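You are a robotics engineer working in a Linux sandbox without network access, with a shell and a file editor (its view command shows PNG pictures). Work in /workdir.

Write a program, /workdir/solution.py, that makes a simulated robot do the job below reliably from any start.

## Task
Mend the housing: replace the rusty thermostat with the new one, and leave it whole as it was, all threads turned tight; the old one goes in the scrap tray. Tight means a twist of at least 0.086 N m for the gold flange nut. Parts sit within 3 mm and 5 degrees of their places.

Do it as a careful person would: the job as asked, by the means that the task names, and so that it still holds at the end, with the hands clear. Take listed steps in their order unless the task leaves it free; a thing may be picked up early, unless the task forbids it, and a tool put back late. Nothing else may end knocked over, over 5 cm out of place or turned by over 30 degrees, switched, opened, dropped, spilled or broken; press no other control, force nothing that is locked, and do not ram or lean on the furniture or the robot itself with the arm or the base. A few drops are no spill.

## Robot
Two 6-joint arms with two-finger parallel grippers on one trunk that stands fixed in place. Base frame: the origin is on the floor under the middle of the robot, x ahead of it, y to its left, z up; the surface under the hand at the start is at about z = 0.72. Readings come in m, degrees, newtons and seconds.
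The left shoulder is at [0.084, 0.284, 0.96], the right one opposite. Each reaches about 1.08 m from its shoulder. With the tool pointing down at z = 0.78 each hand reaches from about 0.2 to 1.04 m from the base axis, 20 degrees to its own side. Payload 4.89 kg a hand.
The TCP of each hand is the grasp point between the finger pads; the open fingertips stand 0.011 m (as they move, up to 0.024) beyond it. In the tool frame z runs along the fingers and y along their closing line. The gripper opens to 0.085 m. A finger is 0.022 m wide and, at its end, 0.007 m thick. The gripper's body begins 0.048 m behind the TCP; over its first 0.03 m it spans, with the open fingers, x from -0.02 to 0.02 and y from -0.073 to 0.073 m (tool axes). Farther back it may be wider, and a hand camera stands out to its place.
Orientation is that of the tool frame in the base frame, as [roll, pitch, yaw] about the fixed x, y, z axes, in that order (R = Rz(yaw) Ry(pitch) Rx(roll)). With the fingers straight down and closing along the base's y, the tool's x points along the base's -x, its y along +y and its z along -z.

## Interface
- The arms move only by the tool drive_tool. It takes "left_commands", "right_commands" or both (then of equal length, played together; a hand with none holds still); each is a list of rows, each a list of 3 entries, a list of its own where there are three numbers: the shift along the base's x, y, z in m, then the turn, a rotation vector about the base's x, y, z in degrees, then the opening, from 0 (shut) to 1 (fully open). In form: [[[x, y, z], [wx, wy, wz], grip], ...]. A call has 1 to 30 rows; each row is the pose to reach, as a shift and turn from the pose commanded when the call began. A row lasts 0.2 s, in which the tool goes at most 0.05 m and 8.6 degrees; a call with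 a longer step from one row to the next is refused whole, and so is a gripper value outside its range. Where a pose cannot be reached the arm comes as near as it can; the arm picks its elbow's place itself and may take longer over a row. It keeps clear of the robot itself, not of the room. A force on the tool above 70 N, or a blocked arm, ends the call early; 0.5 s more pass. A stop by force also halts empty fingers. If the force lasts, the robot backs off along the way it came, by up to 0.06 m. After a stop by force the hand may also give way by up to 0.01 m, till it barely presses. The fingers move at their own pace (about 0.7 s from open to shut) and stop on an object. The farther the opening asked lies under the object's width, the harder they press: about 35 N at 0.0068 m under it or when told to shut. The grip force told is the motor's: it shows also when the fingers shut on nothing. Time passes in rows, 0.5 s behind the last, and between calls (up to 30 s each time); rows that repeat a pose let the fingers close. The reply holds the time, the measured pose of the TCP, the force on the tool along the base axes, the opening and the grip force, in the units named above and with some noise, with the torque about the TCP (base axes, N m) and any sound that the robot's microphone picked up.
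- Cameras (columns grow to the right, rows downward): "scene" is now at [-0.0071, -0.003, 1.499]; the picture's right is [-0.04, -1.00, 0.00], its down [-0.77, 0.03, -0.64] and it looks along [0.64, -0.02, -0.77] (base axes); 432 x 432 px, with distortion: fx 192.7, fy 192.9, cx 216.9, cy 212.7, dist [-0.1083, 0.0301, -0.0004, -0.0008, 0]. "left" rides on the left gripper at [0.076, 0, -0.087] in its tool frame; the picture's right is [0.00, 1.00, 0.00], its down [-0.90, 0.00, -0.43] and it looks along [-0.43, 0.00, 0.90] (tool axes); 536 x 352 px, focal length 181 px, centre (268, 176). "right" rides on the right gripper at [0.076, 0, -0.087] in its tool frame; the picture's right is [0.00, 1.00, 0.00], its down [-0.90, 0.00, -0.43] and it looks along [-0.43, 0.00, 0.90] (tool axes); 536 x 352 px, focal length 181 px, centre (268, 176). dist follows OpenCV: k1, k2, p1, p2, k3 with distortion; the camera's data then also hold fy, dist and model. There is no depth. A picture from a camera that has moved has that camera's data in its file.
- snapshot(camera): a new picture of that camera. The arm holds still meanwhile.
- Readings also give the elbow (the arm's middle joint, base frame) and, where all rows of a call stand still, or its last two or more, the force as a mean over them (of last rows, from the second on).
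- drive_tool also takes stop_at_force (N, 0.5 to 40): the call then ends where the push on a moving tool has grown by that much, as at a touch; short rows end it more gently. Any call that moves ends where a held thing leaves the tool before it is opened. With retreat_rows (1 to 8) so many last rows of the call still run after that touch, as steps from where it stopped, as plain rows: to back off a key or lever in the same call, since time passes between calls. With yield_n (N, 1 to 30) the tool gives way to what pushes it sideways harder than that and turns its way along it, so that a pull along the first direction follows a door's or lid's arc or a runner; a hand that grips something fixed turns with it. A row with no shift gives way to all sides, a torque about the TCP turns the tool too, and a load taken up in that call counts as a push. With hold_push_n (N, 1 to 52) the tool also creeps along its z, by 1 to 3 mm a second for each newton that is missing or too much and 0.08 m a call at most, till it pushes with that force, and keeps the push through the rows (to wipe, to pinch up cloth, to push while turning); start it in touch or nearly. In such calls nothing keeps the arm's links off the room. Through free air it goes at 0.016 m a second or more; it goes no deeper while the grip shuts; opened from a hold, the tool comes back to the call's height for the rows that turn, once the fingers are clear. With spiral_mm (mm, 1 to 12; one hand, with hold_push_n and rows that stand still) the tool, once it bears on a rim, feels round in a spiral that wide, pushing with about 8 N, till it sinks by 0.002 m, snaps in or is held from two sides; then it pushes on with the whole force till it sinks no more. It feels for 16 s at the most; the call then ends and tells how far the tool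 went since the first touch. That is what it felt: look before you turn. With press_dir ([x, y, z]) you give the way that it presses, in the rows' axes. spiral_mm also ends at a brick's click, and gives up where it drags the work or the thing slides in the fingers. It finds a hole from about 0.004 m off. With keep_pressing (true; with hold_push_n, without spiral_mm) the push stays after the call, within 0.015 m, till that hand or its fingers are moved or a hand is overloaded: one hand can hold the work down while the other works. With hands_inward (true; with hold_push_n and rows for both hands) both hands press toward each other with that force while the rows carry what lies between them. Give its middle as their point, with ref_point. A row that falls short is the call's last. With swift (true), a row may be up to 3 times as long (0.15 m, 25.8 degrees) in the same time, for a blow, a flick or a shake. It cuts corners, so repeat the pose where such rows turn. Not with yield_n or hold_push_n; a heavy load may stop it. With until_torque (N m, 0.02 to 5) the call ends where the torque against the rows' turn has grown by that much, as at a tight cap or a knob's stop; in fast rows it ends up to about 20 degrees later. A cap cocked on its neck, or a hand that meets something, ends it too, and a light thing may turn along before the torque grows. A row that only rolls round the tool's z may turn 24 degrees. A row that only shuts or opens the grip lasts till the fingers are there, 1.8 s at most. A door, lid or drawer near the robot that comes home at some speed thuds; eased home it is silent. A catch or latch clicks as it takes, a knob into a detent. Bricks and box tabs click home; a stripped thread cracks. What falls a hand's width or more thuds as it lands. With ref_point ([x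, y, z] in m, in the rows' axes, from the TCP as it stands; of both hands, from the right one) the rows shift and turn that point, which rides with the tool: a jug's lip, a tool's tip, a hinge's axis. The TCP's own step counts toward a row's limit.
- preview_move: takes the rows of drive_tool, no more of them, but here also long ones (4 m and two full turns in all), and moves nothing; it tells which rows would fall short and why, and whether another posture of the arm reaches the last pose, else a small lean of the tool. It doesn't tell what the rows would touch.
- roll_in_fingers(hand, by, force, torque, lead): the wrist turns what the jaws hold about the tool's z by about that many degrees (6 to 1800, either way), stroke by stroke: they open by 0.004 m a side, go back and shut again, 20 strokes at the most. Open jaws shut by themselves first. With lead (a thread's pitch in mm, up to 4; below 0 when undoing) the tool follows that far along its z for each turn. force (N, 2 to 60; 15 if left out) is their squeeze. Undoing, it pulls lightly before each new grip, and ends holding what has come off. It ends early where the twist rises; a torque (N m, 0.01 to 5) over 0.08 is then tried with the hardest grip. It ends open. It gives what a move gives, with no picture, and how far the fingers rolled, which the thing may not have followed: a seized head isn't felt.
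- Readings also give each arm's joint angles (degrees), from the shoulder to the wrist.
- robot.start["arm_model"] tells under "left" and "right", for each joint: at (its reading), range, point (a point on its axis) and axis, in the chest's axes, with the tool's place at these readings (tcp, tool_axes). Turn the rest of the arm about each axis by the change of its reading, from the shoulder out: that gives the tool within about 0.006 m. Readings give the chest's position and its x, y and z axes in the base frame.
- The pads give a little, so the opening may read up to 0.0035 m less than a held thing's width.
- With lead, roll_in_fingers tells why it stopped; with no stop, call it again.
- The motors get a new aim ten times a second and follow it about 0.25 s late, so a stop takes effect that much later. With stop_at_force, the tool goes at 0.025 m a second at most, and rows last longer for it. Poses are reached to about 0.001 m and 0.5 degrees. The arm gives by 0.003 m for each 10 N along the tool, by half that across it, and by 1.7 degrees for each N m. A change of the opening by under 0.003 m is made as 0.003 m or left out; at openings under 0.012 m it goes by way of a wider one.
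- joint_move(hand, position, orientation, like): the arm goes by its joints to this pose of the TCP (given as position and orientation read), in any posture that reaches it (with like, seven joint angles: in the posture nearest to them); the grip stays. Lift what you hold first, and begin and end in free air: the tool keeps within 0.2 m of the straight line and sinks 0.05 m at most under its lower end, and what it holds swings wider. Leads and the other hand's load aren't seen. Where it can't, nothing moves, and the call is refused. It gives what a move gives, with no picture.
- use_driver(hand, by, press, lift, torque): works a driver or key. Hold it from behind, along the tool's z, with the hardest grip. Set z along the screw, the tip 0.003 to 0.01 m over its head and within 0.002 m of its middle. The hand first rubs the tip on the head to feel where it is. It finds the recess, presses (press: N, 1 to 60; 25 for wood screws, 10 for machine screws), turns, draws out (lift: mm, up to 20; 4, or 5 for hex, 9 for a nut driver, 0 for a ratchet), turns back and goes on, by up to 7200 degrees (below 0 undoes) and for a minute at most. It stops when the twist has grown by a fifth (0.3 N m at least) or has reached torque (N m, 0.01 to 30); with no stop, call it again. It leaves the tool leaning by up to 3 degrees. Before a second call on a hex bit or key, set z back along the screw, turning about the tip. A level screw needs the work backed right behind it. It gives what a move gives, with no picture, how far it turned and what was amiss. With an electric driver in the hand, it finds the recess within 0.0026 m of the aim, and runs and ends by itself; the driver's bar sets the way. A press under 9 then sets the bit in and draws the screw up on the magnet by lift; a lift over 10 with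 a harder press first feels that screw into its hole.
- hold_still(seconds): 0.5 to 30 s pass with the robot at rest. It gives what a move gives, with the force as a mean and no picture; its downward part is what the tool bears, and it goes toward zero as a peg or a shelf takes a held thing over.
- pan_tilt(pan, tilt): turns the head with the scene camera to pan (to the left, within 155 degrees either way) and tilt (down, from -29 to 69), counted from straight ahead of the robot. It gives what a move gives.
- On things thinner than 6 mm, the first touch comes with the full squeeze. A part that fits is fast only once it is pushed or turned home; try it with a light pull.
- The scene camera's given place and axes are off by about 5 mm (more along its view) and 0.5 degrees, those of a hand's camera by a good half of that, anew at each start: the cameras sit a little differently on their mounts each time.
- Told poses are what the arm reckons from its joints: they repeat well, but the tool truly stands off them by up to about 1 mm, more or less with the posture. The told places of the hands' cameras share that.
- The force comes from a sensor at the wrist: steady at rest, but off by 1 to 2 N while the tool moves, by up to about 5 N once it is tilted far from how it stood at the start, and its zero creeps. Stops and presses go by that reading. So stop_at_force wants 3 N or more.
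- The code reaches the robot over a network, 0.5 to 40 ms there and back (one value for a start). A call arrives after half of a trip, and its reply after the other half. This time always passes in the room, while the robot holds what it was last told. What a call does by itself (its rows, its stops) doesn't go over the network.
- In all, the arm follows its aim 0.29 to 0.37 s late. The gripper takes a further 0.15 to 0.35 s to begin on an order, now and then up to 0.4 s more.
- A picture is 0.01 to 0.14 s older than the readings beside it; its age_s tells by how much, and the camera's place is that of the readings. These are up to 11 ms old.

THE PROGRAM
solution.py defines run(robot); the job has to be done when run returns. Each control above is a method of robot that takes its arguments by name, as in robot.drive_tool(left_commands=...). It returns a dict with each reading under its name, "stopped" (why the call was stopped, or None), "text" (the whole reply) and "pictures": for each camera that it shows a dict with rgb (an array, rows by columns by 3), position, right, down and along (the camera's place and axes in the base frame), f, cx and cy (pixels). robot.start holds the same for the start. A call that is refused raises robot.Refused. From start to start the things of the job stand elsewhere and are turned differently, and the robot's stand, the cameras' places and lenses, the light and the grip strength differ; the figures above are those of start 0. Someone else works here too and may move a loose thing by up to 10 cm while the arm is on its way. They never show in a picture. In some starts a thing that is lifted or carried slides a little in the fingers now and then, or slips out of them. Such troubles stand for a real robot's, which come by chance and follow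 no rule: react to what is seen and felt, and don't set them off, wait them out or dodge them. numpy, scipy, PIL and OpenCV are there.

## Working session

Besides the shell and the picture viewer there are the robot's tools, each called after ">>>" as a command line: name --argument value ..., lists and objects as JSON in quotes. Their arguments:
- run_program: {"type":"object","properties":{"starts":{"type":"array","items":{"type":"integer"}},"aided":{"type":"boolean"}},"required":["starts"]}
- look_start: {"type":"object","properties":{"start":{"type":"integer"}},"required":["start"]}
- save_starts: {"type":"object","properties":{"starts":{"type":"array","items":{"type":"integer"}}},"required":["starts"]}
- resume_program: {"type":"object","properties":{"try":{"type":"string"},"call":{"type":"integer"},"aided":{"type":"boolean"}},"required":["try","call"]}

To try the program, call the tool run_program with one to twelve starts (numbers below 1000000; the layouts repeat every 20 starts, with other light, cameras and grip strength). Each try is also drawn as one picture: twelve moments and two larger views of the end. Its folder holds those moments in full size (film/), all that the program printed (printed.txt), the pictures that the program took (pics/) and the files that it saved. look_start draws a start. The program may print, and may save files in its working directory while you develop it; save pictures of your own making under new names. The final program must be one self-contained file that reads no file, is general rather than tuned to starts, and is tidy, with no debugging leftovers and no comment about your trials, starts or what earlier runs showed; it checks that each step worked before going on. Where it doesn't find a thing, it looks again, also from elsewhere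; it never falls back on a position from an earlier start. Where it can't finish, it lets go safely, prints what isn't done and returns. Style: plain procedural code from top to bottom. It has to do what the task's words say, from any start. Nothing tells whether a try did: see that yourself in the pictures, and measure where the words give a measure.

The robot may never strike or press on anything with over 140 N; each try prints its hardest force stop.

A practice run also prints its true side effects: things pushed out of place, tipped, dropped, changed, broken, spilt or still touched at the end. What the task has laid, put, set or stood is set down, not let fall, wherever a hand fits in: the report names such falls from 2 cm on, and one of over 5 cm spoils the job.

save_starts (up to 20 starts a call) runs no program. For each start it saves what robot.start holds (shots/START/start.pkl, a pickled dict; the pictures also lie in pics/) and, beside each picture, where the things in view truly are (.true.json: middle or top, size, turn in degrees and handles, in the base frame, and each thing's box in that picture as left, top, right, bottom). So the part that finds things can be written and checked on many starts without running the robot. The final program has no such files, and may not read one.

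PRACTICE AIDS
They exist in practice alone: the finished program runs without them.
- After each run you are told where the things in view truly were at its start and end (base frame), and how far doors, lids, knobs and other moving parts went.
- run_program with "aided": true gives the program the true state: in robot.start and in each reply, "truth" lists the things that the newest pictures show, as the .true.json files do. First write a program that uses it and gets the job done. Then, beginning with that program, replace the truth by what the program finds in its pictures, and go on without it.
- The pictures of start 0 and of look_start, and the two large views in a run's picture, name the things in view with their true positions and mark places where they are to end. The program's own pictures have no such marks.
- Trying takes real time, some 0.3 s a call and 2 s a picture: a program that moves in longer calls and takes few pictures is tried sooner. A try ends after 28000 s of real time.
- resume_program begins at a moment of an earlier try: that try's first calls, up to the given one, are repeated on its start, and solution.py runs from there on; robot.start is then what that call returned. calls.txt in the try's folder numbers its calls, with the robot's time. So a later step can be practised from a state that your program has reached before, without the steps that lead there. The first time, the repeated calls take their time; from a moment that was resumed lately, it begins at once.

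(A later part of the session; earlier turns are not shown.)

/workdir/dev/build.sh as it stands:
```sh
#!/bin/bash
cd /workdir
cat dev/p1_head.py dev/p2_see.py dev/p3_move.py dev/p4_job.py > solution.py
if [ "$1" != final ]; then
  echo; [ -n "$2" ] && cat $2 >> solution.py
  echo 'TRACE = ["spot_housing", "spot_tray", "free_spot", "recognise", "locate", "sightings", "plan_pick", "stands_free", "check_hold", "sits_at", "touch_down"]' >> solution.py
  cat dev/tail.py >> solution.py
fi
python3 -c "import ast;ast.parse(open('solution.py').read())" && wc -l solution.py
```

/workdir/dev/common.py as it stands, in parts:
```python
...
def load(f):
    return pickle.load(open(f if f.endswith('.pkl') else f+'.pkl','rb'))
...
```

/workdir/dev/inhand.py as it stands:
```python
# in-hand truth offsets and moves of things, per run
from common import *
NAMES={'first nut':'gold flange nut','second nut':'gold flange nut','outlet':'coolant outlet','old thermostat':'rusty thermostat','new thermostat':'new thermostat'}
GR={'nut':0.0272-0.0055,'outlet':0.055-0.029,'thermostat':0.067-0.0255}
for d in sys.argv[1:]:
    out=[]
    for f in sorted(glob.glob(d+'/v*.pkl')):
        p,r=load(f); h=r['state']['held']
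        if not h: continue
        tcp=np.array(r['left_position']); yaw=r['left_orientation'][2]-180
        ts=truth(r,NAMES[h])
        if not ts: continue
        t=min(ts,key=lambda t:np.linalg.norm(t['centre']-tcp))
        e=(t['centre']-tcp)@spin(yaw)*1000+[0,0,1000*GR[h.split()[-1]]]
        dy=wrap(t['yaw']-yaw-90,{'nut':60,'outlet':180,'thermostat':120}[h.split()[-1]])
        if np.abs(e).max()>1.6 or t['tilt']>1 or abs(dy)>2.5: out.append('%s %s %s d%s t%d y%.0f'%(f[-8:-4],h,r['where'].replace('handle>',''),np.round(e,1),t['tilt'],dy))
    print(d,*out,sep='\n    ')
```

```bash
cd /workdir && sed 's/gold flange nut.*//; s/new thermostat \[[^;]*; //' runs/031_start201/log.txt | cut -c1-200 | head -13; python3 dev/inhand.py runs/031_start201
```

```text
#1 t320.9 handle>fit>seat>carry>travel [0.7745, 0.1126, 0.8932] y-44.9  F [-0.9, 0.0, -1.1] Tz -0.02 w 0.0328 g 38.7  
#2 PIC v001 handle>fit>seat>check_hold>look held=outlet coolant outlet [0.774, 0.112, 0.844] y-135 t1 z0.814; 
   = check_hold  True
#3 t322.0 handle>fit>seat>touch [0.7745, 0.1126, 0.8932] y-44.9  F [-0.9, -0.3, -1.7] Tz -0.01 w 0.0328 g 38.5  
#4 t324.8 handle>fit>seat>touch>lower [0.775, 0.1126, 0.8588] y-44.9  F [0.6, 0.0, 0.4] Tz -0.01 w 0.0328 g 38.3 STOP stopped in row 11 (left hand): force; the commanded pose now lies on the row's lin
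#5 t326.1 handle>fit>release>release>let_go [0.775, 0.1126, 0.8588] y-44.9  F [0.7, 0.3, -0.1] Tz 0.0 w 0.0489 g 0.1  
#6 t327.4 handle>fit>release>release [0.7747, 0.1128, 0.9039] y-44.9  F [-0.3, 0.0, -0.2] Tz -0.01 w 0.0489 g 0.1  
#7 PIC v002 handle>fit>release>look held=None coolant outlet [0.775, 0.113, 0.809] y-135 t0 z0.780
#8 t329.1 handle>fit>sits_at>look_from>travel [0.7742, 0.1125, 0.8805] y5.1  F [0.7, -0.5, 0.2] Tz 0.0 w 0.0489 g 0.0  
#9 PIC v003 handle>fit>sits_at>look_from>look held=None 
#10 t331.1 handle>fit>sits_at>look_from>travel [0.7744, 0.1127, 0.8804] y-95.1  F [0.4, -0.3, 0.3] Tz 0.0 w 0.0489 g 0.1  
#11 PIC v004 handle>fit>sits_at>look_from>look held=None 
   = sits_at outlet True
runs/031_start201
    v001 outlet fit>seat>check_hold>look d[  0.1  -0.8 -23.2] t1 y-0
```

```bash
cd /workdir && dev/build.sh final && cp solution.py dev/final_v2.py && diff dev/final_v1.py solution.py; awk 'length>120' solution.py; grep -n "truth\|pickle\|open(" solution.py; python3 -m pyflakes solution.py 2>&1 | head
```

```text
1393 solution.py
20c20
< CARRY_HEIGHT = 0.100
---
> CARRY_HEIGHT = 0.092
964c964
<     """Look at the outlet in the fingers: its ears show if it has turned. Returns False if it has slid far."""
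---
>     """Look at the outlet in the fingers and note how it has turned or slid. Returns whether it hangs straight."""
967,971c967,975
<     seen, support = refine([look()], OUTLET, held_pose(), [3, 3, 3, 0, 0, 10], (8, 5, 3, 2, 1.5))
<     slide = yaw_of(seen[1] @ held_pose()[1].T)
<     if support > 0.4 and abs(slide) > 1.5:
<         state["hold"] = state["hold"][0], state["hold"][1] @ spin(slide)
<     return support > 0.4
---
>     view, (position, rotation) = look(), held_pose()
>     for drop in (0, 0.01, 0.02):
>         seen, support = refine([view], OUTLET, (position - drop * UP, rotation), [3, 3, 3, 0, 0, 10], (8, 5, 3, 2, 1.5))
>         if support > 0.45:
>             turned, slid = yaw_of(seen[1] @ rotation.T), seen[0][2] - position[2]
>             state["hold"] = (state["hold"][0] + (slid if abs(slid) > 0.003 else 0) * UP @ hand()[1],
>                              state["hold"][1] @ spin(turned if abs(turned) > 1.5 else 0))
>             return True
>     return False
1010c1014
<     """The hand's height at which it and the held part pass over the studs."""
---
>     """The hand's height at which the held part passes over the studs, even if it slides down to the fingertips."""
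1013,1014c1017,1018
<         return state["bench"] + CARRY_HEIGHT - points[:, 2].min()
<     return state["bench"] + CARRY_HEIGHT + np.linalg.norm(points, axis=1).max() + 0.025
---
>         return state["bench"] + CARRY_HEIGHT + np.ptp(points[:, 2]) + finger_reach(width())
>     return state["bench"] + CARRY_HEIGHT + np.linalg.norm(points, axis=1).max() + 0.033
python3.13: No module named pyflakes
```

>>> run_program --starts '[300,301,302,303,304,305,306,307,308,309,310,311]'

```text
start 300: the program ran to its end; ended at 561 s after 237 calls; force stops 0; side effects: none; picture: runs/032_start300/film.png
truly, at the start (base frame, m): new thermostat middle [0.692, 0.193, 0.745], turned 22.0 degrees; coolant outlet middle [0.739, 0.077, 0.809], turned -135.0 degrees; gold flange nut middle [0.704, 0.042, 0.799], turned -135.0 degrees; scrap tray top [0.52, -0.064, 0.724], turned -104.0 degrees; leaflet middle [0.775, -0.166, 0.853], turned -149.0 degrees; piston middle [0.762, 0.27, 0.733], turned 135.0 degrees; scrap tray middle [0.52, -0.064, 0.735], turned -104.0 degrees; inner pad middle [0.815, 0.322, 0.728], turned -45.0 degrees
truly, at the end (base frame, m): coolant outlet middle [0.739, 0.077, 0.809], turned -135.0 degrees; gold flange nut middle [0.774, 0.112, 0.799], turned -30.0 degrees; gold flange nut middle [0.704, 0.042, 0.799], turned -29.0 degrees; rusty thermostat middle [0.52, -0.065, 0.749], turned -135.0 degrees; scrap tray top [0.52, -0.064, 0.724], turned -104.0 degrees; dust boot middle [0.841, 0.186, 0.728], turned 135.0 degrees; piston middle [0.762, 0.27, 0.733], turned 135.0 degrees; outer pad middle [0.903, 0.234, 0.728], turned -43.0 degrees; grease tub middle [0.955, 0.137, 0.732], turned -135.0 degrees; leaflet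 middle [0.775, -0.166, 0.853], turned -149.0 degrees; inner pad middle [0.815, 0.322, 0.728], turned -45.0 degrees; green box inner wall middle [0.943, 0.309, 0.721], turned to -0.0 degrees (shut 90.0, open 0.0); green box wall top middle [0.962, 0.328, 0.721], turned to -0.0 degrees (shut 90.0, open 0.0); scrap tray middle [0.52, -0.064, 0.735], turned -104.0 degrees; green box front wall middle [0.981, 0.348, 0.721], turned to -0.0 degrees (shut 90.0, open 0.0); green box right front ear middle [1.069, 0.258, 0.721], turned to -0.0 degrees (shut 90.0, open 0.0)
truly, parts that move: green box inner wall turns from 90 (shut) to 0 (open) degrees: -0 at the start, -0 to -0 on the way, -0 at the end; green box wall top turns from 90 (shut) to 0 (open) degrees: -0 at the start, -0 to -0 on the way, -0 at the end; green box left front ear turns from 90 (shut) to 0 (open) degrees: -0 at the start, -0 to -0 on the way, -0 at the end; green box front wall turns from 90 (shut) to 0 (open) degrees: -0 at the start, -0 to -0 on the way, -0 at the end; green box right front ear turns from 90 (shut) to 0 (open) degrees: -0 at the start, -0 to -0 on the way, -0 at the end
The housing is mended.

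start 301: the program ran to its end; ended at 582 s after 260 calls; force stops 0; side effects: none; picture: runs/032_start301/film.png
truly, at the start (base frame, m): new thermostat middle [0.663, -0.011, 0.745], turned 124.0 degrees; coolant outlet middle [0.774, 0.112, 0.809], turned -135.0 degrees; gold flange nut middle [0.81, 0.148, 0.799], turned -135.0 degrees; gold flange nut middle [0.739, 0.077, 0.799], turned -135.0 degrees; scrap tray top [0.544, -0.075, 0.724], turned 150.0 degrees; piston middle [0.798, 0.305, 0.733], turned 135.0 degrees; inner pad middle [0.85, 0.358, 0.728], turned -45.0 degrees; scrap tray middle [0.544, -0.075, 0.735], turned 150.0 degrees; dust boot middle [0.876, 0.221, 0.728], turned 135.0 degrees; green box left front ear middle [0.927, 0.47, 0.721], turned to -0.0 degrees (shut 90.0, open 0.0); leaflet middle [0.862, -0.156, 0.853], turned -134.0 degrees; outer pad middle [0.938, 0.269, 0.728], turned -43.0 degrees
truly, at the end (base frame, m): coolant outlet middle [0.774, 0.113, 0.809], turned -135.0 degrees; gold flange nut middle [0.81, 0.148, 0.799], turned -32.0 degrees; gold flange nut middle [0.739, 0.077, 0.799], turned -31.0 degrees; rusty thermostat middle [0.543, -0.076, 0.749], turned -132.0 degrees; scrap tray top [0.544, -0.075, 0.724], turned 150.0 degrees; dust boot middle [0.876, 0.221, 0.728], turned 135.0 degrees; piston middle [0.798, 0.305, 0.733], turned 135.0 degrees; outer pad middle [0.938, 0.269, 0.728], turned -43.0 degrees; grease tub middle [0.99, 0.173, 0.732], turned -135.0 degrees; inner pad middle [0.85, 0.358, 0.728], turned -45.0 degrees; leaflet middle [0.862, -0.156, 0.853], turned -134.0 degrees; green box inner wall middle [0.978, 0.345, 0.721], turned to -0.0 degrees (shut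 90.0, open 0.0); green box wall top middle [0.997, 0.364, 0.721], turned to -0.0 degrees (shut 90.0, open 0.0); green box front wall middle [1.016, 0.383, 0.721], turned to -0.0 degrees (shut 90.0, open 0.0); green box right front ear middle [1.104, 0.293, 0.721], turned to -0.0 degrees (shut 90.0, open 0.0); scrap tray middle [0.544, -0.075, 0.735], turned 150.0 degrees
truly, parts that move: green box left front ear turns from 90 (shut) to 0 (open) degrees: -0 at the start, -0 to -0 on the way, -0 at the end; green box inner wall turns from 90 (shut) to 0 (open) degrees: -0 at the start, -0 to -0 on the way, -0 at the end; green box wall top turns from 90 (shut) to 0 (open) degrees: -0 at the start, -0 to -0 on the way, -0 at the end; green box front wall turns from 90 (shut) to 0 (open) degrees: -0 at the start, -0 to -0 on the way, -0 at the end; green box right front ear turns from 90 (shut) to 0 (open) degrees: -0 at the start, -0 to -0 on the way, -0 at the end
The housing is mended.

start 302: the program ran to its end; ended at 1103 s after 438 calls; force stops 0; side effects: none; picture: runs/032_start302/film.png
truly, at the start (base frame, m): new thermostat middle [0.786, 0.145, 0.745], turned 85.0 degrees; coolant outlet middle [0.668, 0.148, 0.809], turned -135.0 degrees; gold flange nut middle [0.704, 0.183, 0.799], turned -135.0 degrees; gold flange nut middle [0.633, 0.112, 0.799], turned -135.0 degrees; scrap tray top [0.512, 0.044, 0.724], turned -139.0 degrees; leaflet middle [0.748, -0.113, 0.853], turned -134.0 degrees; piston middle [0.692, 0.341, 0.733], turned 135.0 degrees; inner pad middle [0.744, 0.393, 0.728], turned -45.0 degrees; scrap tray middle [0.512, 0.044, 0.735], turned -139.0 degrees; green box left front ear middle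 [0.82, 0.506, 0.721], turned to -0.0 degrees (shut 90.0, open 0.0); dust boot middle [0.77, 0.257, 0.728], turned 135.0 degrees; outer pad middle [0.832, 0.305, 0.728], turned -43.0 degrees; green box inner wall middle [0.872, 0.38, 0.721], turned to -0.0 degrees (shut 90.0, open 0.0); green box wall top middle [0.891, 0.399, 0.721], turned to -0.0 degrees (shut 90.0, open 0.0)
truly, at the end (base frame, m): coolant outlet middle [0.668, 0.148, 0.809], turned -135.0 degrees; gold flange nut middle [0.704, 0.183, 0.799], turned -91.0 degrees; gold flange nut middle [0.633, 0.112, 0.799], turned -83.0 degrees; rusty thermostat middle [0.512, 0.043, 0.749], turned -130.0 degrees; scrap tray top [0.512, 0.044, 0.724], turned -139.0 degrees; dust boot middle [0.77, 0.257, 0.728], turned 135.0 degrees; piston middle [0.692, 0.341, 0.733], turned 135.0 degrees; outer pad middle [0.832, 0.305, 0.728], turned -43.0 degrees; grease tub middle [0.884, 0.208, 0.732], turned -135.0 degrees; inner pad middle [0.744, 0.393, 0.728], turned -45.0 degrees; leaflet middle [0.748, -0.113, 0.853], turned -134.0 degrees; scrap tray middle [0.512, 0.044, 0.735], turned -139.0 degrees; green box inner wall middle [0.872, 0.38, 0.721], turned to -0.0 degrees (shut 90.0, open 0.0); green box wall top middle [0.891, 0.399, 0.721], turned to -0.0 degrees (shut 90.0, open 0.0); green box front wall middle [0.91, 0.418, 0.721], turned to -0.0 degrees (shut 90.0, open 0.0); green box right front ear middle [0.998, 0.328, 0.721], turned to -0.0 degrees (shut 90.0, open 0.0)
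truly, parts that move: green box left front ear turns from 90 (shut) to 0 (open) degrees: -0 at the start, -0 to -0 on the way, -0 at the end; green box inner wall turns from 90 (shut) to 0 (open) degrees: -0 at the start, -0 to -0 on the way, -0 at the end; green box wall top turns from 90 (shut) to 0 (open) degrees: -0 at the start, -0 to -0 on the way, -0 at the end; green box front wall turns from 90 (shut) to 0 (open) degrees: -0 at the start, -0 to -0 on the way, -0 at the end; green box right front ear turns from 90 (shut) to 0 (open) degrees: -0 at the start, -0 to -0 on the way, -0 at the end; green box left side turns from 90 (shut) to 0 (open) degrees: 0 at the start, 0 to 0 on the way, 0 at the end
Looking for the second nut again.
Looking for the new thermostat again.
Looking for the new thermostat again.
Looking for the first nut again.
The housing is mended.

start 303: the program ran to its end; ended at 570 s after 245 calls; force stops 0; side effects: none; picture: runs/032_start303/film.png
truly, at the start (base frame, m): new thermostat middle [0.557, 0.064, 0.745], turned 32.0 degrees; coolant outlet middle [0.668, 0.006, 0.809], turned -135.0 degrees; gold flange nut middle [0.704, 0.042, 0.799], turned -135.0 degrees; gold flange nut middle [0.633, -0.029, 0.799], turned -135.0 degrees; scrap tray top [0.453, -0.087, 0.724], turned -136.0 degrees; leaflet middle [0.735, -0.246, 0.853], turned -154.0 degrees; piston middle [0.692, 0.199, 0.733], turned 135.0 degrees; inner pad middle [0.744, 0.252, 0.728], turned -45.0 degrees; dust boot middle [0.77, 0.115, 0.728], turned 135.0 degrees; outer pad middle [0.832, 0.163, 0.728], turned -43.0 degrees; green box left front ear middle [0.82, 0.364, 0.721], turned to -0.0 degrees (shut 90.0, open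 0.0)
truly, at the end (base frame, m): coolant outlet middle [0.668, 0.006, 0.809], turned -135.0 degrees; gold flange nut middle [0.704, 0.042, 0.799], turned -30.0 degrees; gold flange nut middle [0.633, -0.029, 0.799], turned -32.0 degrees; rusty thermostat middle [0.453, -0.09, 0.749], turned -135.0 degrees; scrap tray top [0.453, -0.087, 0.724], turned -136.0 degrees; dust boot middle [0.77, 0.115, 0.728], turned 135.0 degrees; piston middle [0.692, 0.199, 0.733], turned 135.0 degrees; outer pad middle [0.832, 0.163, 0.728], turned -43.0 degrees; grease tub middle [0.884, 0.066, 0.732], turned -135.0 degrees; leaflet middle [0.735, -0.246, 0.853], turned -154.0 degrees; inner pad middle [0.744, 0.252, 0.728], turned -45.0 degrees; green box inner wall middle [0.872, 0.238, 0.721], turned to -0.0 degrees (shut 90.0, open 0.0); scrap tray middle [0.453, -0.087, 0.735], turned -136.0 degrees; green box wall top middle [0.891, 0.257, 0.721], turned to -0.0 degrees (shut 90.0, open 0.0); green box front wall middle [0.91, 0.277, 0.721], turned to -0.0 degrees (shut 90.0, open 0.0); green box right front ear middle [0.998, 0.187, 0.721], turned to -0.0 degrees (shut 90.0, open 0.0)
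truly, parts that move: green box left front ear turns from 90 (shut) to 0 (open) degrees: -0 at the start, -0 to -0 on the way, -0 at the end; green box inner wall turns from 90 (shut) to 0 (open) degrees: -0 at the start, -0 to -0 on the way, -0 at the end; green box wall top turns from 90 (shut) to 0 (open) degrees: -0 at the start, -0 to -0 on the way, -0 at the end; green box front wall turns from 90 (shut) to 0 (open) degrees: -0 at the start, -0 to -0 on the way, -0 at the end; green box right front ear turns from 90 (shut) to 0 (open) degrees: -0 at the start, -0 to -0 on the way, -0 at the end
The housing is mended.

start 304: the program ran to its end; ended at 583 s after 256 calls; force stops 0; side effects: none; picture: runs/032_start304/film.png
truly, at the start (base frame, m): new thermostat middle [0.504, 0.01, 0.745], turned 145.0 degrees; coolant outlet middle [0.739, 0.077, 0.809], turned -135.0 degrees; gold flange nut middle [0.774, 0.112, 0.799], turned -135.0 degrees; gold flange nut middle [0.704, 0.042, 0.799], turned -135.0 degrees; scrap tray top [0.576, -0.107, 0.724], turned -132.0 degrees; piston middle [0.762, 0.27, 0.733], turned 135.0 degrees; inner pad middle [0.815, 0.322, 0.728], turned -45.0 degrees; scrap tray middle [0.576, -0.107, 0.735], turned -132.0 degrees; dust boot middle [0.841, 0.186, 0.728], turned 135.0 degrees; leaflet middle [0.907, -0.167, 0.853], turned -124.0 degrees; outer pad middle [0.903, 0.234, 0.728], turned -43.0 degrees; green box inner wall middle [0.943, 0.309, 0.721], turned to -0.0 degrees (shut 90.0, open 0.0); green box left front ear middle [0.891, 0.435, 0.721], turned to -0.0 degrees (shut 90.0, open 0.0); green box wall top middle [0.962, 0.328, 0.721], turned to -0.0 degrees (shut 90.0, open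 0.0); grease tub middle [0.955, 0.137, 0.732], turned -135.0 degrees; green box front wall middle [0.981, 0.348, 0.721], turned to -0.0 degrees (shut 90.0, open 0.0)
truly, at the end (base frame, m): coolant outlet middle [0.739, 0.077, 0.809], turned -135.0 degrees; gold flange nut middle [0.774, 0.112, 0.799], turned -31.0 degrees; gold flange nut middle [0.704, 0.042, 0.799], turned -33.0 degrees; rusty thermostat middle [0.577, -0.106, 0.749], turned -135.0 degrees; scrap tray top [0.576, -0.107, 0.724], turned -132.0 degrees; dust boot middle [0.841, 0.186, 0.728], turned 135.0 degrees; piston middle [0.762, 0.27, 0.733], turned 135.0 degrees; outer pad middle [0.903, 0.234, 0.728], turned -43.0 degrees; grease tub middle [0.955, 0.137, 0.732], turned -135.0 degrees; inner pad middle [0.815, 0.322, 0.728], turned -45.0 degrees; leaflet middle [0.907, -0.167, 0.853], turned -124.0 degrees; green box inner wall middle [0.943, 0.309, 0.721], turned to -0.0 degrees (shut 90.0, open 0.0); green box wall top middle [0.962, 0.328, 0.721], turned to -0.0 degrees (shut 90.0, open 0.0); scrap tray middle [0.576, -0.107, 0.735], turned -132.0 degrees; green box front wall middle [0.981, 0.348, 0.721], turned to -0.0 degrees (shut 90.0, open 0.0); green box right front ear middle [1.069, 0.258, 0.721], turned to -0.0 degrees (shut 90.0, open 0.0)
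truly, parts that move: green box inner wall turns from 90 (shut) to 0 (open) degrees: -0 at the start, -0 to -0 on the way, -0 at the end; green box left front ear turns from 90 (shut) to 0 (open) degrees: -0 at the start, -0 to -0 on the way, -0 at the end; green box wall top turns from 90 (shut) to 0 (open) degrees: -0 at the start, -0 to -0 on the way, -0 at the end; green box front wall turns from 90 (shut) to 0 (open) degrees: -0 at the start, -0 to -0 on the way, -0 at the end; green box right front ear turns from 90 (shut) to 0 (open) degrees: -0 at the start, -0 to -0 on the way, -0 at the end
The housing is mended.

start 305: the program ran to its end; ended at 599 s after 258 calls; force stops 0; side effects: none; picture: runs/032_start305/film.png
truly, at the start (base frame, m): new thermostat middle [0.546, 0.08, 0.745], turned 113.0 degrees; coolant outlet middle [0.739, 0.077, 0.809], turned -135.0 degrees; gold flange nut middle [0.704, 0.042, 0.799], turned -135.0 degrees; scrap tray top [0.516, -0.149, 0.724], turned -139.0 degrees; leaflet middle [0.865, -0.229, 0.853], turned -135.0 degrees; scrap tray middle [0.516, -0.149, 0.735], turned -139.0 degrees; piston middle [0.762, 0.27, 0.733], turned 135.0 degrees
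truly, at the end (base frame, m): coolant outlet middle [0.739, 0.076, 0.809], turned -135.0 degrees; gold flange nut middle [0.774, 0.112, 0.799], turned -29.0 degrees; gold flange nut middle [0.704, 0.042, 0.799], turned -30.0 degrees; rusty thermostat middle [0.517, -0.151, 0.749], turned -135.0 degrees; scrap tray top [0.516, -0.149, 0.724], turned -139.0 degrees; dust boot middle [0.841, 0.186, 0.728], turned 135.0 degrees; piston middle [0.762, 0.27, 0.733], turned 135.0 degrees; outer pad middle [0.903, 0.234, 0.728], turned -43.0 degrees; grease tub middle [0.955, 0.137, 0.732], turned -135.0 degrees; inner pad middle [0.815, 0.322, 0.728], turned -45.0 degrees; green box inner wall middle [0.943, 0.309, 0.721], turned to -0.0 degrees (shut 90.0, open 0.0); leaflet middle [0.865, -0.229, 0.853], turned -135.0 degrees; green box wall top middle [0.962, 0.328, 0.721], turned to -0.0 degrees (shut 90.0, open 0.0); green box front wall middle [0.981, 0.348, 0.721], turned to -0.0 degrees (shut 90.0, open 0.0); green box right front ear middle [1.069, 0.258, 0.721], turned to -0.0 degrees (shut 90.0, open 0.0); green box left front ear middle [0.891, 0.435, 0.721], turned to -0.0 degrees (shut 90.0, open 0.0)
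truly, parts that move: green box inner wall turns from 90 (shut) to 0 (open) degrees: -0 at the start, -0 to -0 on the way, -0 at the end; green box wall top turns from 90 (shut) to 0 (open) degrees: -0 at the start, -0 to -0 on the way, -0 at the end; green box left front ear turns from 90 (shut) to 0 (open) degrees: -0 at the start, -0 to -0 on the way, -0 at the end; green box front wall turns from 90 (shut) to 0 (open) degrees: -0 at the start, -0 to -0 on the way, -0 at the end; green box right front ear turns from 90 (shut) to 0 (open) degrees: -0 at the start, -0 to -0 on the way, -0 at the end; green box left side turns from 90 (shut) to 0 (open) degrees: 0 at the start, 0 to 0 on the way, 0 at the end
The housing is mended.

start 306: the program ran to its end; ended at 559 s after 239 calls; force stops 0; side effects: none; picture: runs/032_start306/film.png
truly, at the start (base frame, m): new thermostat middle [0.51, 0.042, 0.745], turned -105.0 degrees; coolant outlet middle [0.668, 0.077, 0.809], turned -135.0 degrees; gold flange nut middle [0.704, 0.112, 0.799], turned -135.0 degrees; gold flange nut middle [0.633, 0.042, 0.799], turned -135.0 degrees; scrap tray top [0.459, -0.18, 0.724], turned -129.0 degrees; leaflet middle [0.738, -0.238, 0.853], turned -151.0 degrees; piston middle [0.692, 0.27, 0.733], turned 135.0 degrees; inner pad middle [0.744, 0.322, 0.728], turned -45.0 degrees; green box left front ear middle [0.82, 0.435, 0.721], turned to -0.0 degrees (shut 90.0, open 0.0); scrap tray middle [0.459, -0.18, 0.735], turned -129.0 degrees; dust boot middle [0.77, 0.186, 0.728], turned 135.0 degrees; outer pad middle [0.832, 0.234, 0.728], turned -43.0 degrees; green box inner wall middle [0.872, 0.309, 0.721], turned to -0.0 degrees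 (shut 90.0, open 0.0); green box wall top middle [0.891, 0.328, 0.721], turned to -0.0 degrees (shut 90.0, open 0.0); green box front wall middle [0.91, 0.348, 0.721], turned to -0.0 degrees (shut 90.0, open 0.0); green box left side middle [0.893, 0.508, 0.721], turned to 0.0 degrees (shut 90.0, open 0.0)
truly, at the end (base frame, m): coolant outlet middle [0.668, 0.077, 0.809], turned -135.0 degrees; gold flange nut middle [0.704, 0.112, 0.799], turned -27.0 degrees; gold flange nut middle [0.633, 0.042, 0.799], turned -33.0 degrees; rusty thermostat middle [0.461, -0.18, 0.749], turned -135.0 degrees; scrap tray top [0.459, -0.18, 0.724], turned -129.0 degrees; dust boot middle [0.77, 0.186, 0.728], turned 135.0 degrees; piston middle [0.692, 0.27, 0.733], turned 135.0 degrees; outer pad middle [0.832, 0.234, 0.728], turned -43.0 degrees; grease tub middle [0.884, 0.137, 0.732], turned -135.0 degrees; inner pad middle [0.744, 0.322, 0.728], turned -45.0 degrees; green box inner wall middle [0.872, 0.309, 0.721], turned to -0.0 degrees (shut 90.0, open 0.0); leaflet middle [0.738, -0.238, 0.853], turned -151.0 degrees; green box wall top middle [0.891, 0.328, 0.721], turned to -0.0 degrees (shut 90.0, open 0.0); green box front wall middle [0.91, 0.348, 0.721], turned to -0.0 degrees (shut 90.0, open 0.0); green box right front ear middle [0.998, 0.258, 0.721], turned to -0.0 degrees (shut 90.0, open 0.0); green box left front ear middle [0.82, 0.435, 0.721], turned to -0.0 degrees (shut 90.0, open 0.0)
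truly, parts that move: green box left front ear turns from 90 (shut) to 0 (open) degrees: -0 at the start, -0 to -0 on the way, -0 at the end; green box inner wall turns from 90 (shut) to 0 (open) degrees: -0 at the start, -0 to -0 on the way, -0 at the end; green box wall top turns from 90 (shut) to 0 (open) degrees: -0 at the start, -0 to -0 on the way, -0 at the end; green box front wall turns from 90 (shut) to 0 (open) degrees: -0 at the start, -0 to -0 on the way, -0 at the end; green box left side turns from 90 (shut) to 0 (open) degrees: 0 at the start, 0 to 0 on the way, 0 at the end; green box right front ear turns from 90 (shut) to 0 (open) degrees: -0 at the start, -0 to -0 on the way, -0 at the end
The housing is mended.

start 307: the program ran to its end; ended at 784 s after 325 calls; force stops 0; side effects: none; picture: runs/032_start307/film.png
truly, at the start (base frame, m): new thermostat middle [0.612, 0.231, 0.745], turned 59.0 degrees; coolant outlet middle [0.668, 0.148, 0.809], turned -135.0 degrees; gold flange nut middle [0.704, 0.183, 0.799], turned -135.0 degrees; gold flange nut middle [0.633, 0.112, 0.799], turned -135.0 degrees; scrap tray top [0.492, -0.038, 0.724], turned -177.0 degrees; scrap tray middle [0.492, -0.038, 0.735], turned -177.0 degrees; leaflet middle [0.824, -0.064, 0.853], turned -134.0 degrees; piston middle [0.692, 0.341, 0.733], turned 135.0 degrees; inner pad middle [0.744, 0.393, 0.728], turned -45.0 degrees; green box left front ear middle [0.82, 0.506, 0.721], turned to -0.0 degrees (shut 90.0, open 0.0)
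truly, at the end (base frame, m): coolant outlet middle [0.668, 0.148, 0.809], turned -135.0 degrees; gold flange nut middle [0.704, 0.183, 0.799], turned -29.0 degrees; gold flange nut middle [0.633, 0.112, 0.799], turned -33.0 degrees; rusty thermostat middle [0.492, -0.039, 0.749], turned -135.0 degrees; scrap tray top [0.492, -0.038, 0.724], turned -177.0 degrees; dust boot middle [0.77, 0.257, 0.728], turned 135.0 degrees; piston middle [0.692, 0.341, 0.733], turned 135.0 degrees; outer pad middle [0.832, 0.305, 0.728], turned -43.0 degrees; grease tub middle [0.884, 0.208, 0.732], turned -135.0 degrees; leaflet middle [0.824, -0.064, 0.853], turned -134.0 degrees; inner pad middle [0.744, 0.393, 0.728], turned -45.0 degrees; green box inner wall middle [0.872, 0.38, 0.721], turned to -0.0 degrees (shut 90.0, open 0.0); green box wall top middle [0.891, 0.399, 0.721], turned to -0.0 degrees (shut 90.0, open 0.0); scrap tray middle [0.492, -0.038, 0.735], turned -177.0 degrees; green box front wall middle [0.91, 0.418, 0.721], turned to -0.0 degrees (shut 90.0, open 0.0); green box right front ear middle [0.998, 0.328, 0.721], turned to -0.0 degrees (shut 90.0, open 0.0)
truly, parts that move: green box left front ear turns from 90 (shut) to 0 (open) degrees: -0 at the start, -0 to -0 on the way, -0 at the end; green box inner wall turns from 90 (shut) to 0 (open) degrees: -0 at the start, -0 to -0 on the way, -0 at the end; green box wall top turns from 90 (shut) to 0 (open) degrees: -0 at the start, -0 to -0 on the way, -0 at the end; green box front wall turns from 90 (shut) to 0 (open) degrees: -0 at the start, -0 to -0 on the way, -0 at the end; green box right front ear turns from 90 (shut) to 0 (open) degrees: -0 at the start, -0 to -0 on the way, -0 at the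 end
Looking for the new thermostat again.
Looking for the new thermostat again.
Looking for the new thermostat again.
The housing is mended.

start 308: the program ran to its end; ended at 577 s after 243 calls; force stops 0; side effects: none; picture: runs/032_start308/film.png
truly, at the start (base frame, m): new thermostat middle [0.606, -0.033, 0.745], turned -147.0 degrees; coolant outlet middle [0.668, 0.077, 0.809], turned -135.0 degrees; gold flange nut middle [0.704, 0.112, 0.799], turned -135.0 degrees; gold flange nut middle [0.633, 0.042, 0.799], turned -135.0 degrees; scrap tray top [0.429, -0.064, 0.724], turned -176.0 degrees; leaflet middle [0.829, -0.251, 0.853], turned -133.0 degrees; piston middle [0.692, 0.27, 0.733], turned 135.0 degrees; inner pad middle [0.744, 0.322, 0.728], turned -45.0 degrees; dust boot middle [0.77, 0.186, 0.728], turned 135.0 degrees; outer pad middle [0.832, 0.234, 0.728], turned -43.0 degrees; scrap tray middle [0.429, -0.064, 0.735], turned -176.0 degrees; green box left front ear middle [0.82, 0.435, 0.721], turned to -0.0 degrees (shut 90.0, open 0.0); green box inner wall middle [0.872, 0.309, 0.721], turned to -0.0 degrees (shut 90.0, open 0.0)
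truly, at the end (base frame, m): coolant outlet middle [0.668, 0.077, 0.809], turned -135.0 degrees; gold flange nut middle [0.704, 0.112, 0.799], turned -29.0 degrees; gold flange nut middle [0.633, 0.042, 0.799], turned -32.0 degrees; rusty thermostat middle [0.428, -0.064, 0.749], turned -135.0 degrees; scrap tray top [0.429, -0.064, 0.724], turned -176.0 degrees; dust boot middle [0.77, 0.186, 0.728], turned 135.0 degrees; piston middle [0.692, 0.27, 0.733], turned 135.0 degrees; outer pad middle [0.832, 0.234, 0.728], turned -43.0 degrees; grease tub middle [0.884, 0.137, 0.732], turned -135.0 degrees; inner pad middle [0.744, 0.322, 0.728], turned -45.0 degrees; green box inner wall middle [0.872, 0.309, 0.721], turned to -0.0 degrees (shut 90.0, open 0.0); green box wall top middle [0.891, 0.328, 0.721], turned to -0.0 degrees (shut 90.0, open 0.0); green box front wall middle [0.91, 0.348, 0.721], turned to -0.0 degrees (shut 90.0, open 0.0); leaflet middle [0.829, -0.251, 0.853], turned -133.0 degrees; scrap tray middle [0.429, -0.064, 0.735], turned -176.0 degrees; green box right front ear middle [0.998, 0.258, 0.721], turned to -0.0 degrees (shut 90.0, open 0.0)
truly, parts that move: green box left front ear turns from 90 (shut) to 0 (open) degrees: -0 at the start, -0 to -0 on the way, -0 at the end; green box inner wall turns from 90 (shut) to 0 (open) degrees: -0 at the start, -0 to -0 on the way, -0 at the end; green box wall top turns from 90 (shut) to 0 (open) degrees: -0 at the start, -0 to -0 on the way, -0 at the end; green box front wall turns from 90 (shut) to 0 (open) degrees: -0 at the start, -0 to -0 on the way, -0 at the end; green box right front ear turns from 90 (shut) to 0 (open) degrees: -0 at the start, -0 to -0 on the way, -0 at the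 end
The housing is mended.

start 309: the program ran to its end; ended at 561 s after 238 calls; force stops 0; side effects: none; picture: runs/032_start309/film.png
truly, at the start (base frame, m): new thermostat middle [0.581, -0.012, 0.745], turned -62.0 degrees; coolant outlet middle [0.704, 0.112, 0.809], turned -135.0 degrees; gold flange nut middle [0.668, 0.077, 0.799], turned -135.0 degrees; scrap tray top [0.467, -0.102, 0.724], turned -145.0 degrees; scrap tray middle [0.467, -0.102, 0.735], turned -145.0 degrees; leaflet middle [0.8, -0.076, 0.853], turned -128.0 degrees; piston middle [0.727, 0.305, 0.733], turned 135.0 degrees; inner pad middle [0.779, 0.358, 0.728], turned -45.0 degrees
truly, at the end (base frame, m): coolant outlet middle [0.704, 0.112, 0.809], turned -135.0 degrees; gold flange nut middle [0.739, 0.148, 0.799], turned -30.0 degrees; gold flange nut middle [0.668, 0.077, 0.799], turned -32.0 degrees; rusty thermostat middle [0.466, -0.103, 0.749], turned -135.0 degrees; scrap tray top [0.467, -0.103, 0.724], turned -145.0 degrees; dust boot middle [0.805, 0.221, 0.728], turned 135.0 degrees; leaflet middle [0.8, -0.076, 0.853], turned -128.0 degrees; piston middle [0.727, 0.305, 0.733], turned 135.0 degrees; outer pad middle [0.868, 0.269, 0.728], turned -42.0 degrees; grease tub middle [0.919, 0.173, 0.732], turned -135.0 degrees; inner pad middle [0.779, 0.358, 0.728], turned -45.0 degrees; green box inner wall middle [0.907, 0.345, 0.721], turned to -0.0 degrees (shut 90.0, open 0.0); green box wall top middle [0.926, 0.364, 0.721], turned to -0.0 degrees (shut 90.0, open 0.0); green box front wall middle [0.946, 0.383, 0.721], turned to -0.0 degrees (shut 90.0, open 0.0); green box right front ear middle [1.033, 0.293, 0.721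], turned to -0.0 degrees (shut 90.0, open 0.0); green box left front ear middle [0.856, 0.47, 0.721], turned to -0.0 degrees (shut 90.0, open 0.0)
truly, parts that move: green box inner wall turns from 90 (shut) to 0 (open) degrees: -0 at the start, -0 to -0 on the way, -0 at the end; green box wall top turns from 90 (shut) to 0 (open) degrees: -0 at the start, -0 to -0 on the way, -0 at the end; green box left front ear turns from 90 (shut) to 0 (open) degrees: -0 at the start, -0 to -0 on the way, -0 at the end; green box front wall turns from 90 (shut) to 0 (open) degrees: -0 at the start, -0 to -0 on the way, -0 at the end; green box right front ear turns from 90 (shut) to 0 (open) degrees: -0 at the start, -0 to -0 on the way, -0 at the end
The housing is mended.

start 310: the program ran to its end; ended at 588 s after 277 calls; force stops 0; side effects: none; picture: runs/032_start310/film.png
truly, at the start (base frame, m): new thermostat middle [0.543, 0.139, 0.745], turned 21.0 degrees; coolant outlet middle [0.633, 0.042, 0.809], turned -135.0 degrees; gold flange nut middle [0.668, 0.077, 0.799], turned -135.0 degrees; gold flange nut middle [0.598, 0.006, 0.799], turned -135.0 degrees; scrap tray top [0.431, -0.133, 0.724], turned -24.0 degrees; piston middle [0.656, 0.235, 0.733], turned 135.0 degrees; inner pad middle [0.708, 0.287, 0.728], turned -45.0 degrees; dust boot middle [0.735, 0.151, 0.728], turned 135.0 degrees; outer pad middle [0.797, 0.199, 0.728], turned -43.0 degrees; leaflet middle [0.769, -0.165, 0.853], turned -135.0 degrees; green box left front ear middle [0.785, 0.4, 0.721], turned to -0.0 degrees (shut 90.0, open 0.0); green box inner wall middle [0.837, 0.274, 0.721], turned to -0.0 degrees (shut 90.0, open 0.0); green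 box wall top middle [0.856, 0.293, 0.721], turned to -0.0 degrees (shut 90.0, open 0.0); scrap tray middle [0.431, -0.133, 0.735], turned -24.0 degrees; green box front wall middle [0.875, 0.312, 0.721], turned to -0.0 degrees (shut 90.0, open 0.0); grease tub middle [0.849, 0.102, 0.732], turned -135.0 degrees
truly, at the end (base frame, m): coolant outlet middle [0.633, 0.042, 0.809], turned -135.0 degrees; gold flange nut middle [0.668, 0.077, 0.799], turned -32.0 degrees; gold flange nut middle [0.598, 0.006, 0.799], turned -31.0 degrees; rusty thermostat middle [0.432, -0.133, 0.749], turned -135.0 degrees; scrap tray top [0.431, -0.133, 0.724], turned -24.0 degrees; dust boot middle [0.735, 0.151, 0.728], turned 135.0 degrees; piston middle [0.656, 0.235, 0.733], turned 135.0 degrees; leaflet middle [0.769, -0.165, 0.853], turned -135.0 degrees; outer pad middle [0.797, 0.199, 0.728], turned -43.0 degrees; grease tub middle [0.849, 0.102, 0.732], turned -135.0 degrees; inner pad middle [0.708, 0.287, 0.728], turned -45.0 degrees; green box inner wall middle [0.837, 0.274, 0.721], turned to -0.0 degrees (shut 90.0, open 0.0); green box wall top middle [0.856, 0.293, 0.721], turned to -0.0 degrees (shut 90.0, open 0.0); scrap tray middle [0.431, -0.133, 0.735], turned -24.0 degrees; green box front wall middle [0.875, 0.312, 0.721], turned to -0.0 degrees (shut 90.0, open 0.0); green box right front ear middle [0.963, 0.222, 0.721], turned to -0.0 degrees (shut 90.0, open 0.0)
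truly, parts that move: green box left front ear turns from 90 (shut) to 0 (open) degrees: -0 at the start, -0 to -0 on the way, -0 at the end; green box inner wall turns from 90 (shut) to 0 (open) degrees: -0 at the start, -0 to -0 on the way, -0 at the end; green box wall top turns from 90 (shut) to 0 (open) degrees: -0 at the start, -0 to -0 on the way, -0 at the end; green box front wall turns from 90 (shut) to 0 (open) degrees: -0 at the start, -0 to -0 on the way, -0 at the end; green box left side turns from 90 (shut) to 0 (open) degrees: 0 at the start, 0 to 0 on the way, 0 at the end; green box right front ear turns from 90 (shut) to 0 (open) degrees: -0 at the start, -0 to -0 on the way, -0 at the end
The housing is mended.

start 311: the program ran to its end; ended at 571 s after 256 calls; force stops 0; side effects: none; picture: runs/032_start311/film.png
truly, at the start (base frame, m): new thermostat middle [0.577, -0.127, 0.745], turned -158.0 degrees; coolant outlet middle [0.668, 0.006, 0.809], turned -135.0 degrees; gold flange nut middle [0.704, 0.042, 0.799], turned -135.0 degrees; gold flange nut middle [0.633, -0.029, 0.799], turned -135.0 degrees; scrap tray top [0.444, -0.025, 0.724], turned -132.0 degrees; leaflet middle [0.796, -0.224, 0.853], turned -120.0 degrees; piston middle [0.692, 0.199, 0.733], turned 135.0 degrees; inner pad middle [0.744, 0.252, 0.728], turned -45.0 degrees; scrap tray middle [0.444, -0.025, 0.735], turned -132.0 degrees; grease tub middle [0.884, 0.066, 0.732], turned -135.0 degrees
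truly, at the end (base frame, m): coolant outlet middle [0.668, 0.006, 0.809], turned -135.0 degrees; gold flange nut middle [0.704, 0.042, 0.799], turned -88.0 degrees; gold flange nut middle [0.633, -0.029, 0.799], turned -29.0 degrees; rusty thermostat middle [0.443, -0.027, 0.749], turned -135.0 degrees; scrap tray top [0.444, -0.025, 0.724], turned -132.0 degrees; dust boot middle [0.77, 0.115, 0.728], turned 135.0 degrees; piston middle [0.692, 0.199, 0.733], turned 135.0 degrees; outer pad middle [0.832, 0.163, 0.728], turned -43.0 degrees; grease tub middle [0.884, 0.066, 0.732], turned -135.0 degrees; leaflet middle [0.796, -0.224, 0.853], turned -120.0 degrees; inner pad middle [0.744, 0.252, 0.728], turned -45.0 degrees; green box inner wall middle [0.872, 0.238, 0.721], turned to -0.0 degrees (shut 90.0, open 0.0); scrap tray middle [0.444, -0.025, 0.735], turned -132.0 degrees; green box wall top middle [0.891, 0.257, 0.721], turned to -0.0 degrees (shut 90.0, open 0.0); green box front wall middle [0.91, 0.277, 0.721], turned to -0.0 degrees (shut 90.0, open 0.0); green box right front ear middle [0.998, 0.187, 0.721], turned to -0.0 degrees (shut 90.0, open 0.0)
truly, parts that move: green box inner wall turns from 90 (shut) to 0 (open) degrees: -0 at the start, -0 to -0 on the way, -0 at the end; green box wall top turns from 90 (shut) to 0 (open) degrees: -0 at the start, -0 to -0 on the way, -0 at the end; green box left front ear turns from 90 (shut) to 0 (open) degrees: -0 at the start, -0 to -0 on the way, -0 at the end; green box front wall turns from 90 (shut) to 0 (open) degrees: -0 at the start, -0 to -0 on the way, -0 at the end; green box right front ear turns from 90 (shut) to 0 (open) degrees: -0 at the start, -0 to -0 on the way, -0 at the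 end
The housing is mended.
```

```bash
cd /workdir && ls runs/032_start307/pics | head -8; ls runs/032_start307/pics | wc -l; cat runs/032_start307/pics/$(ls runs/032_start307/pics | grep json | sed -n 10p) | head -c 600; echo; cat > /tmp/seatpics.py <<'E'
import glob,json,cv2,numpy as np,re,sys
cent={300:(.739,.077),301:(.774,.112),302:(.668,.148),303:(.668,.006),304:(.739,.077),305:(.739,.077),306:(.668,.077),307:(.668,.148),308:(.668,.077),309:(.704,.112),310:(.633,.042),311:(.668,.006)}
ims=[]
for s,c in cent.items():
    best=None
    for f in sorted(glob.glob('runs/032_start%d/pics/*left*.json'%s)):
        if 'true' in f: continue
        j=json.load(open(f)); p=np.array(j['position']); A=np.array([j['right'],j['down'],j['along']])
        # pictures taken 130 mm over the bench above the housing are the thermostat's seat checks
        if abs(p[2]-(0.72+0.130+0.087))<0.0035 and abs(np.hypot(p[0]-c[0],p[1]-c[1])-0.076)<0.005: best=(f,j,p,A)
    f,j,p,A=best
    l=A@(np.array([*c,0.78])-p); q=np.round(np.array([j['cx'],j['cy']])+j['f']*l[:2]/l[2]).astype(int)
    im=cv2.imread(f[:-5]+'.png')[q[1]-65:q[1]+45,q[0]-70:q[0]+70]
    im=cv2.resize(im,None,fx=2,fy=2,interpolation=cv2.INTER_CUBIC); cv2.putText(im,str(s),(4,16),0,0.55,(255,255,255),2); ims.append(im)
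cv2.imwrite('pics/seats032.png',np.vstack([np.hstack(ims[i:i+4]) for i in (0,4,8)]))
E
python3 /tmp/seatpics.py
```

```text
000_left.json
000_left.png
000_right.json
000_right.png
000_scene.json
000_scene.png
004_left.json
004_left.png
108
{"position": [0.4431, 0.2173, 0.9799], "right": [0.7116, 0.7026, 0.0004], "down": [0.6354, -0.6437, 0.4266], "along": [0.2999, -0.3033, -0.9045], "f": 180.8, "cx": 268.0, "cy": 176.0, "age_s": 0.05}
```

View /workdir/runs/032_start307/film.png

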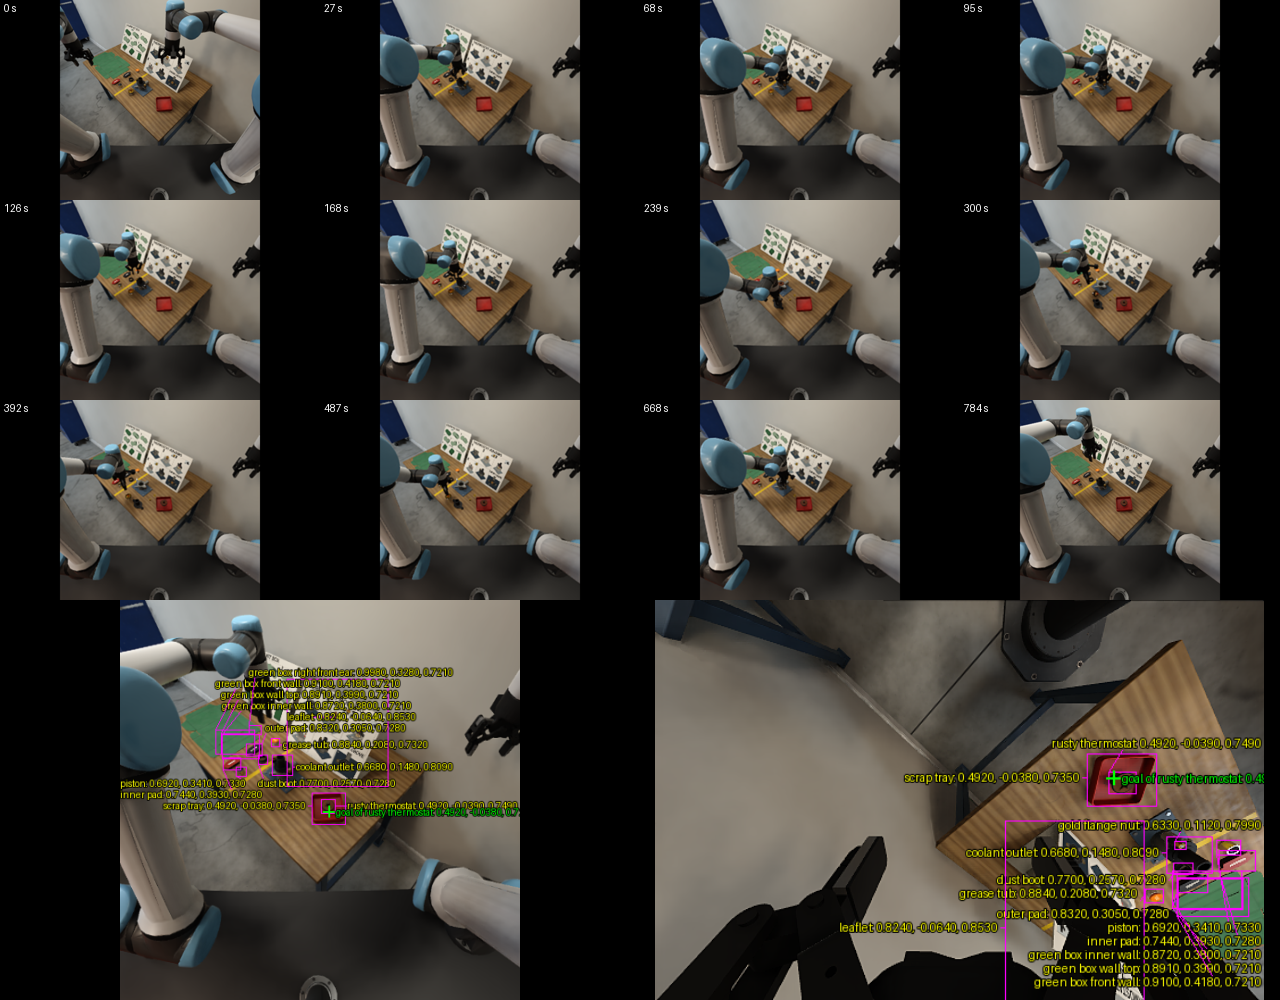

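View /workdir/pics/seats032.png

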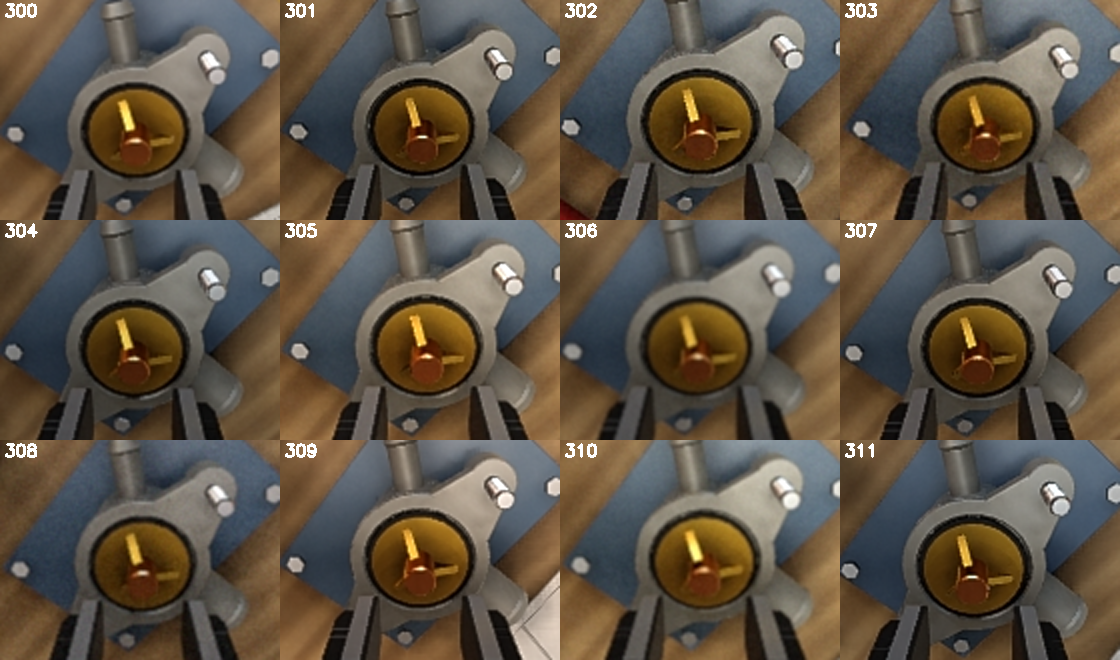

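```bash
cd /workdir && cat > /tmp/pl.py <<'E'
import glob,json,numpy as np,sys
for s in sys.argv[1:]:
    t={int(l.split()[0]):l.split()[1] for l in open('runs/032_start%s/calls.txt'%s) if l[0].isdigit()}
    out=[]
    for f in sorted(glob.glob('runs/032_start%s/pics/*left.json'%s)):
        j=json.load(open(f)); n=int(f.split('/')[-1][:3]); p=np.array(j['position']); a=np.array(j['along']); h=a[:2]/np.linalg.norm(a[:2])
        out.append('%d@%s(%.3f,%.3f,%d)'%(n,t.get(n,'0').split('.')[0],*(p[:2]+0.076*h),round((p[2]-0.087-0.72)*1000)))
    print(s,' '.join(out[8:]))
E
python3 /tmp/pl.py 307
```

```text
307 127@291(0.669,0.148,135) 129@294(0.668,0.148,135) 140@329(0.491,-0.038,167) 147@362(0.612,0.230,122) 149@365(0.612,0.230,102) 158@389(0.612,0.230,159) 160@392(0.612,0.230,159) 162@413(0.613,0.230,159) 165@416(0.613,0.230,159) 169@421(0.591,0.190,93) 171@440(0.591,0.190,93) 173@441(0.591,0.190,93) 175@443(0.591,0.189,93) 189@480(0.557,0.243,159) 191@484(0.556,0.244,160) 193@487(0.556,0.244,160) 196@493(0.556,0.243,160) 200@511(0.560,0.244,95) 202@513(0.559,0.245,94) 204@515(0.559,0.245,95) 206@518(0.559,0.244,95) 210@529(0.559,0.245,122) 212@531(0.559,0.245,102) 220@542(0.560,0.245,159) 222@545(0.559,0.245,159) 224@548(0.558,0.244,160) 227@555(0.559,0.244,160) 230@559(0.560,0.245,94) 233@563(0.559,0.246,94) 235@565(0.558,0.245,95) 237@569(0.559,0.245,94) 240@574(0.558,0.246,122) 243@577(0.558,0.245,102) 255@604(0.667,0.148,130) 257@612(0.668,0.148,130) 261@621(0.496,0.163,120) 263@629(0.496,0.163,100) 270@656(0.667,0.148,172) 276@668(0.667,0.147,159) 278@670(0.668,0.148,159) 283@679(0.540,0.071,87) 285@681(0.540,0.071,67) 329@0(0.584,0.034,87) 331@0(0.584,0.035,67)
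```

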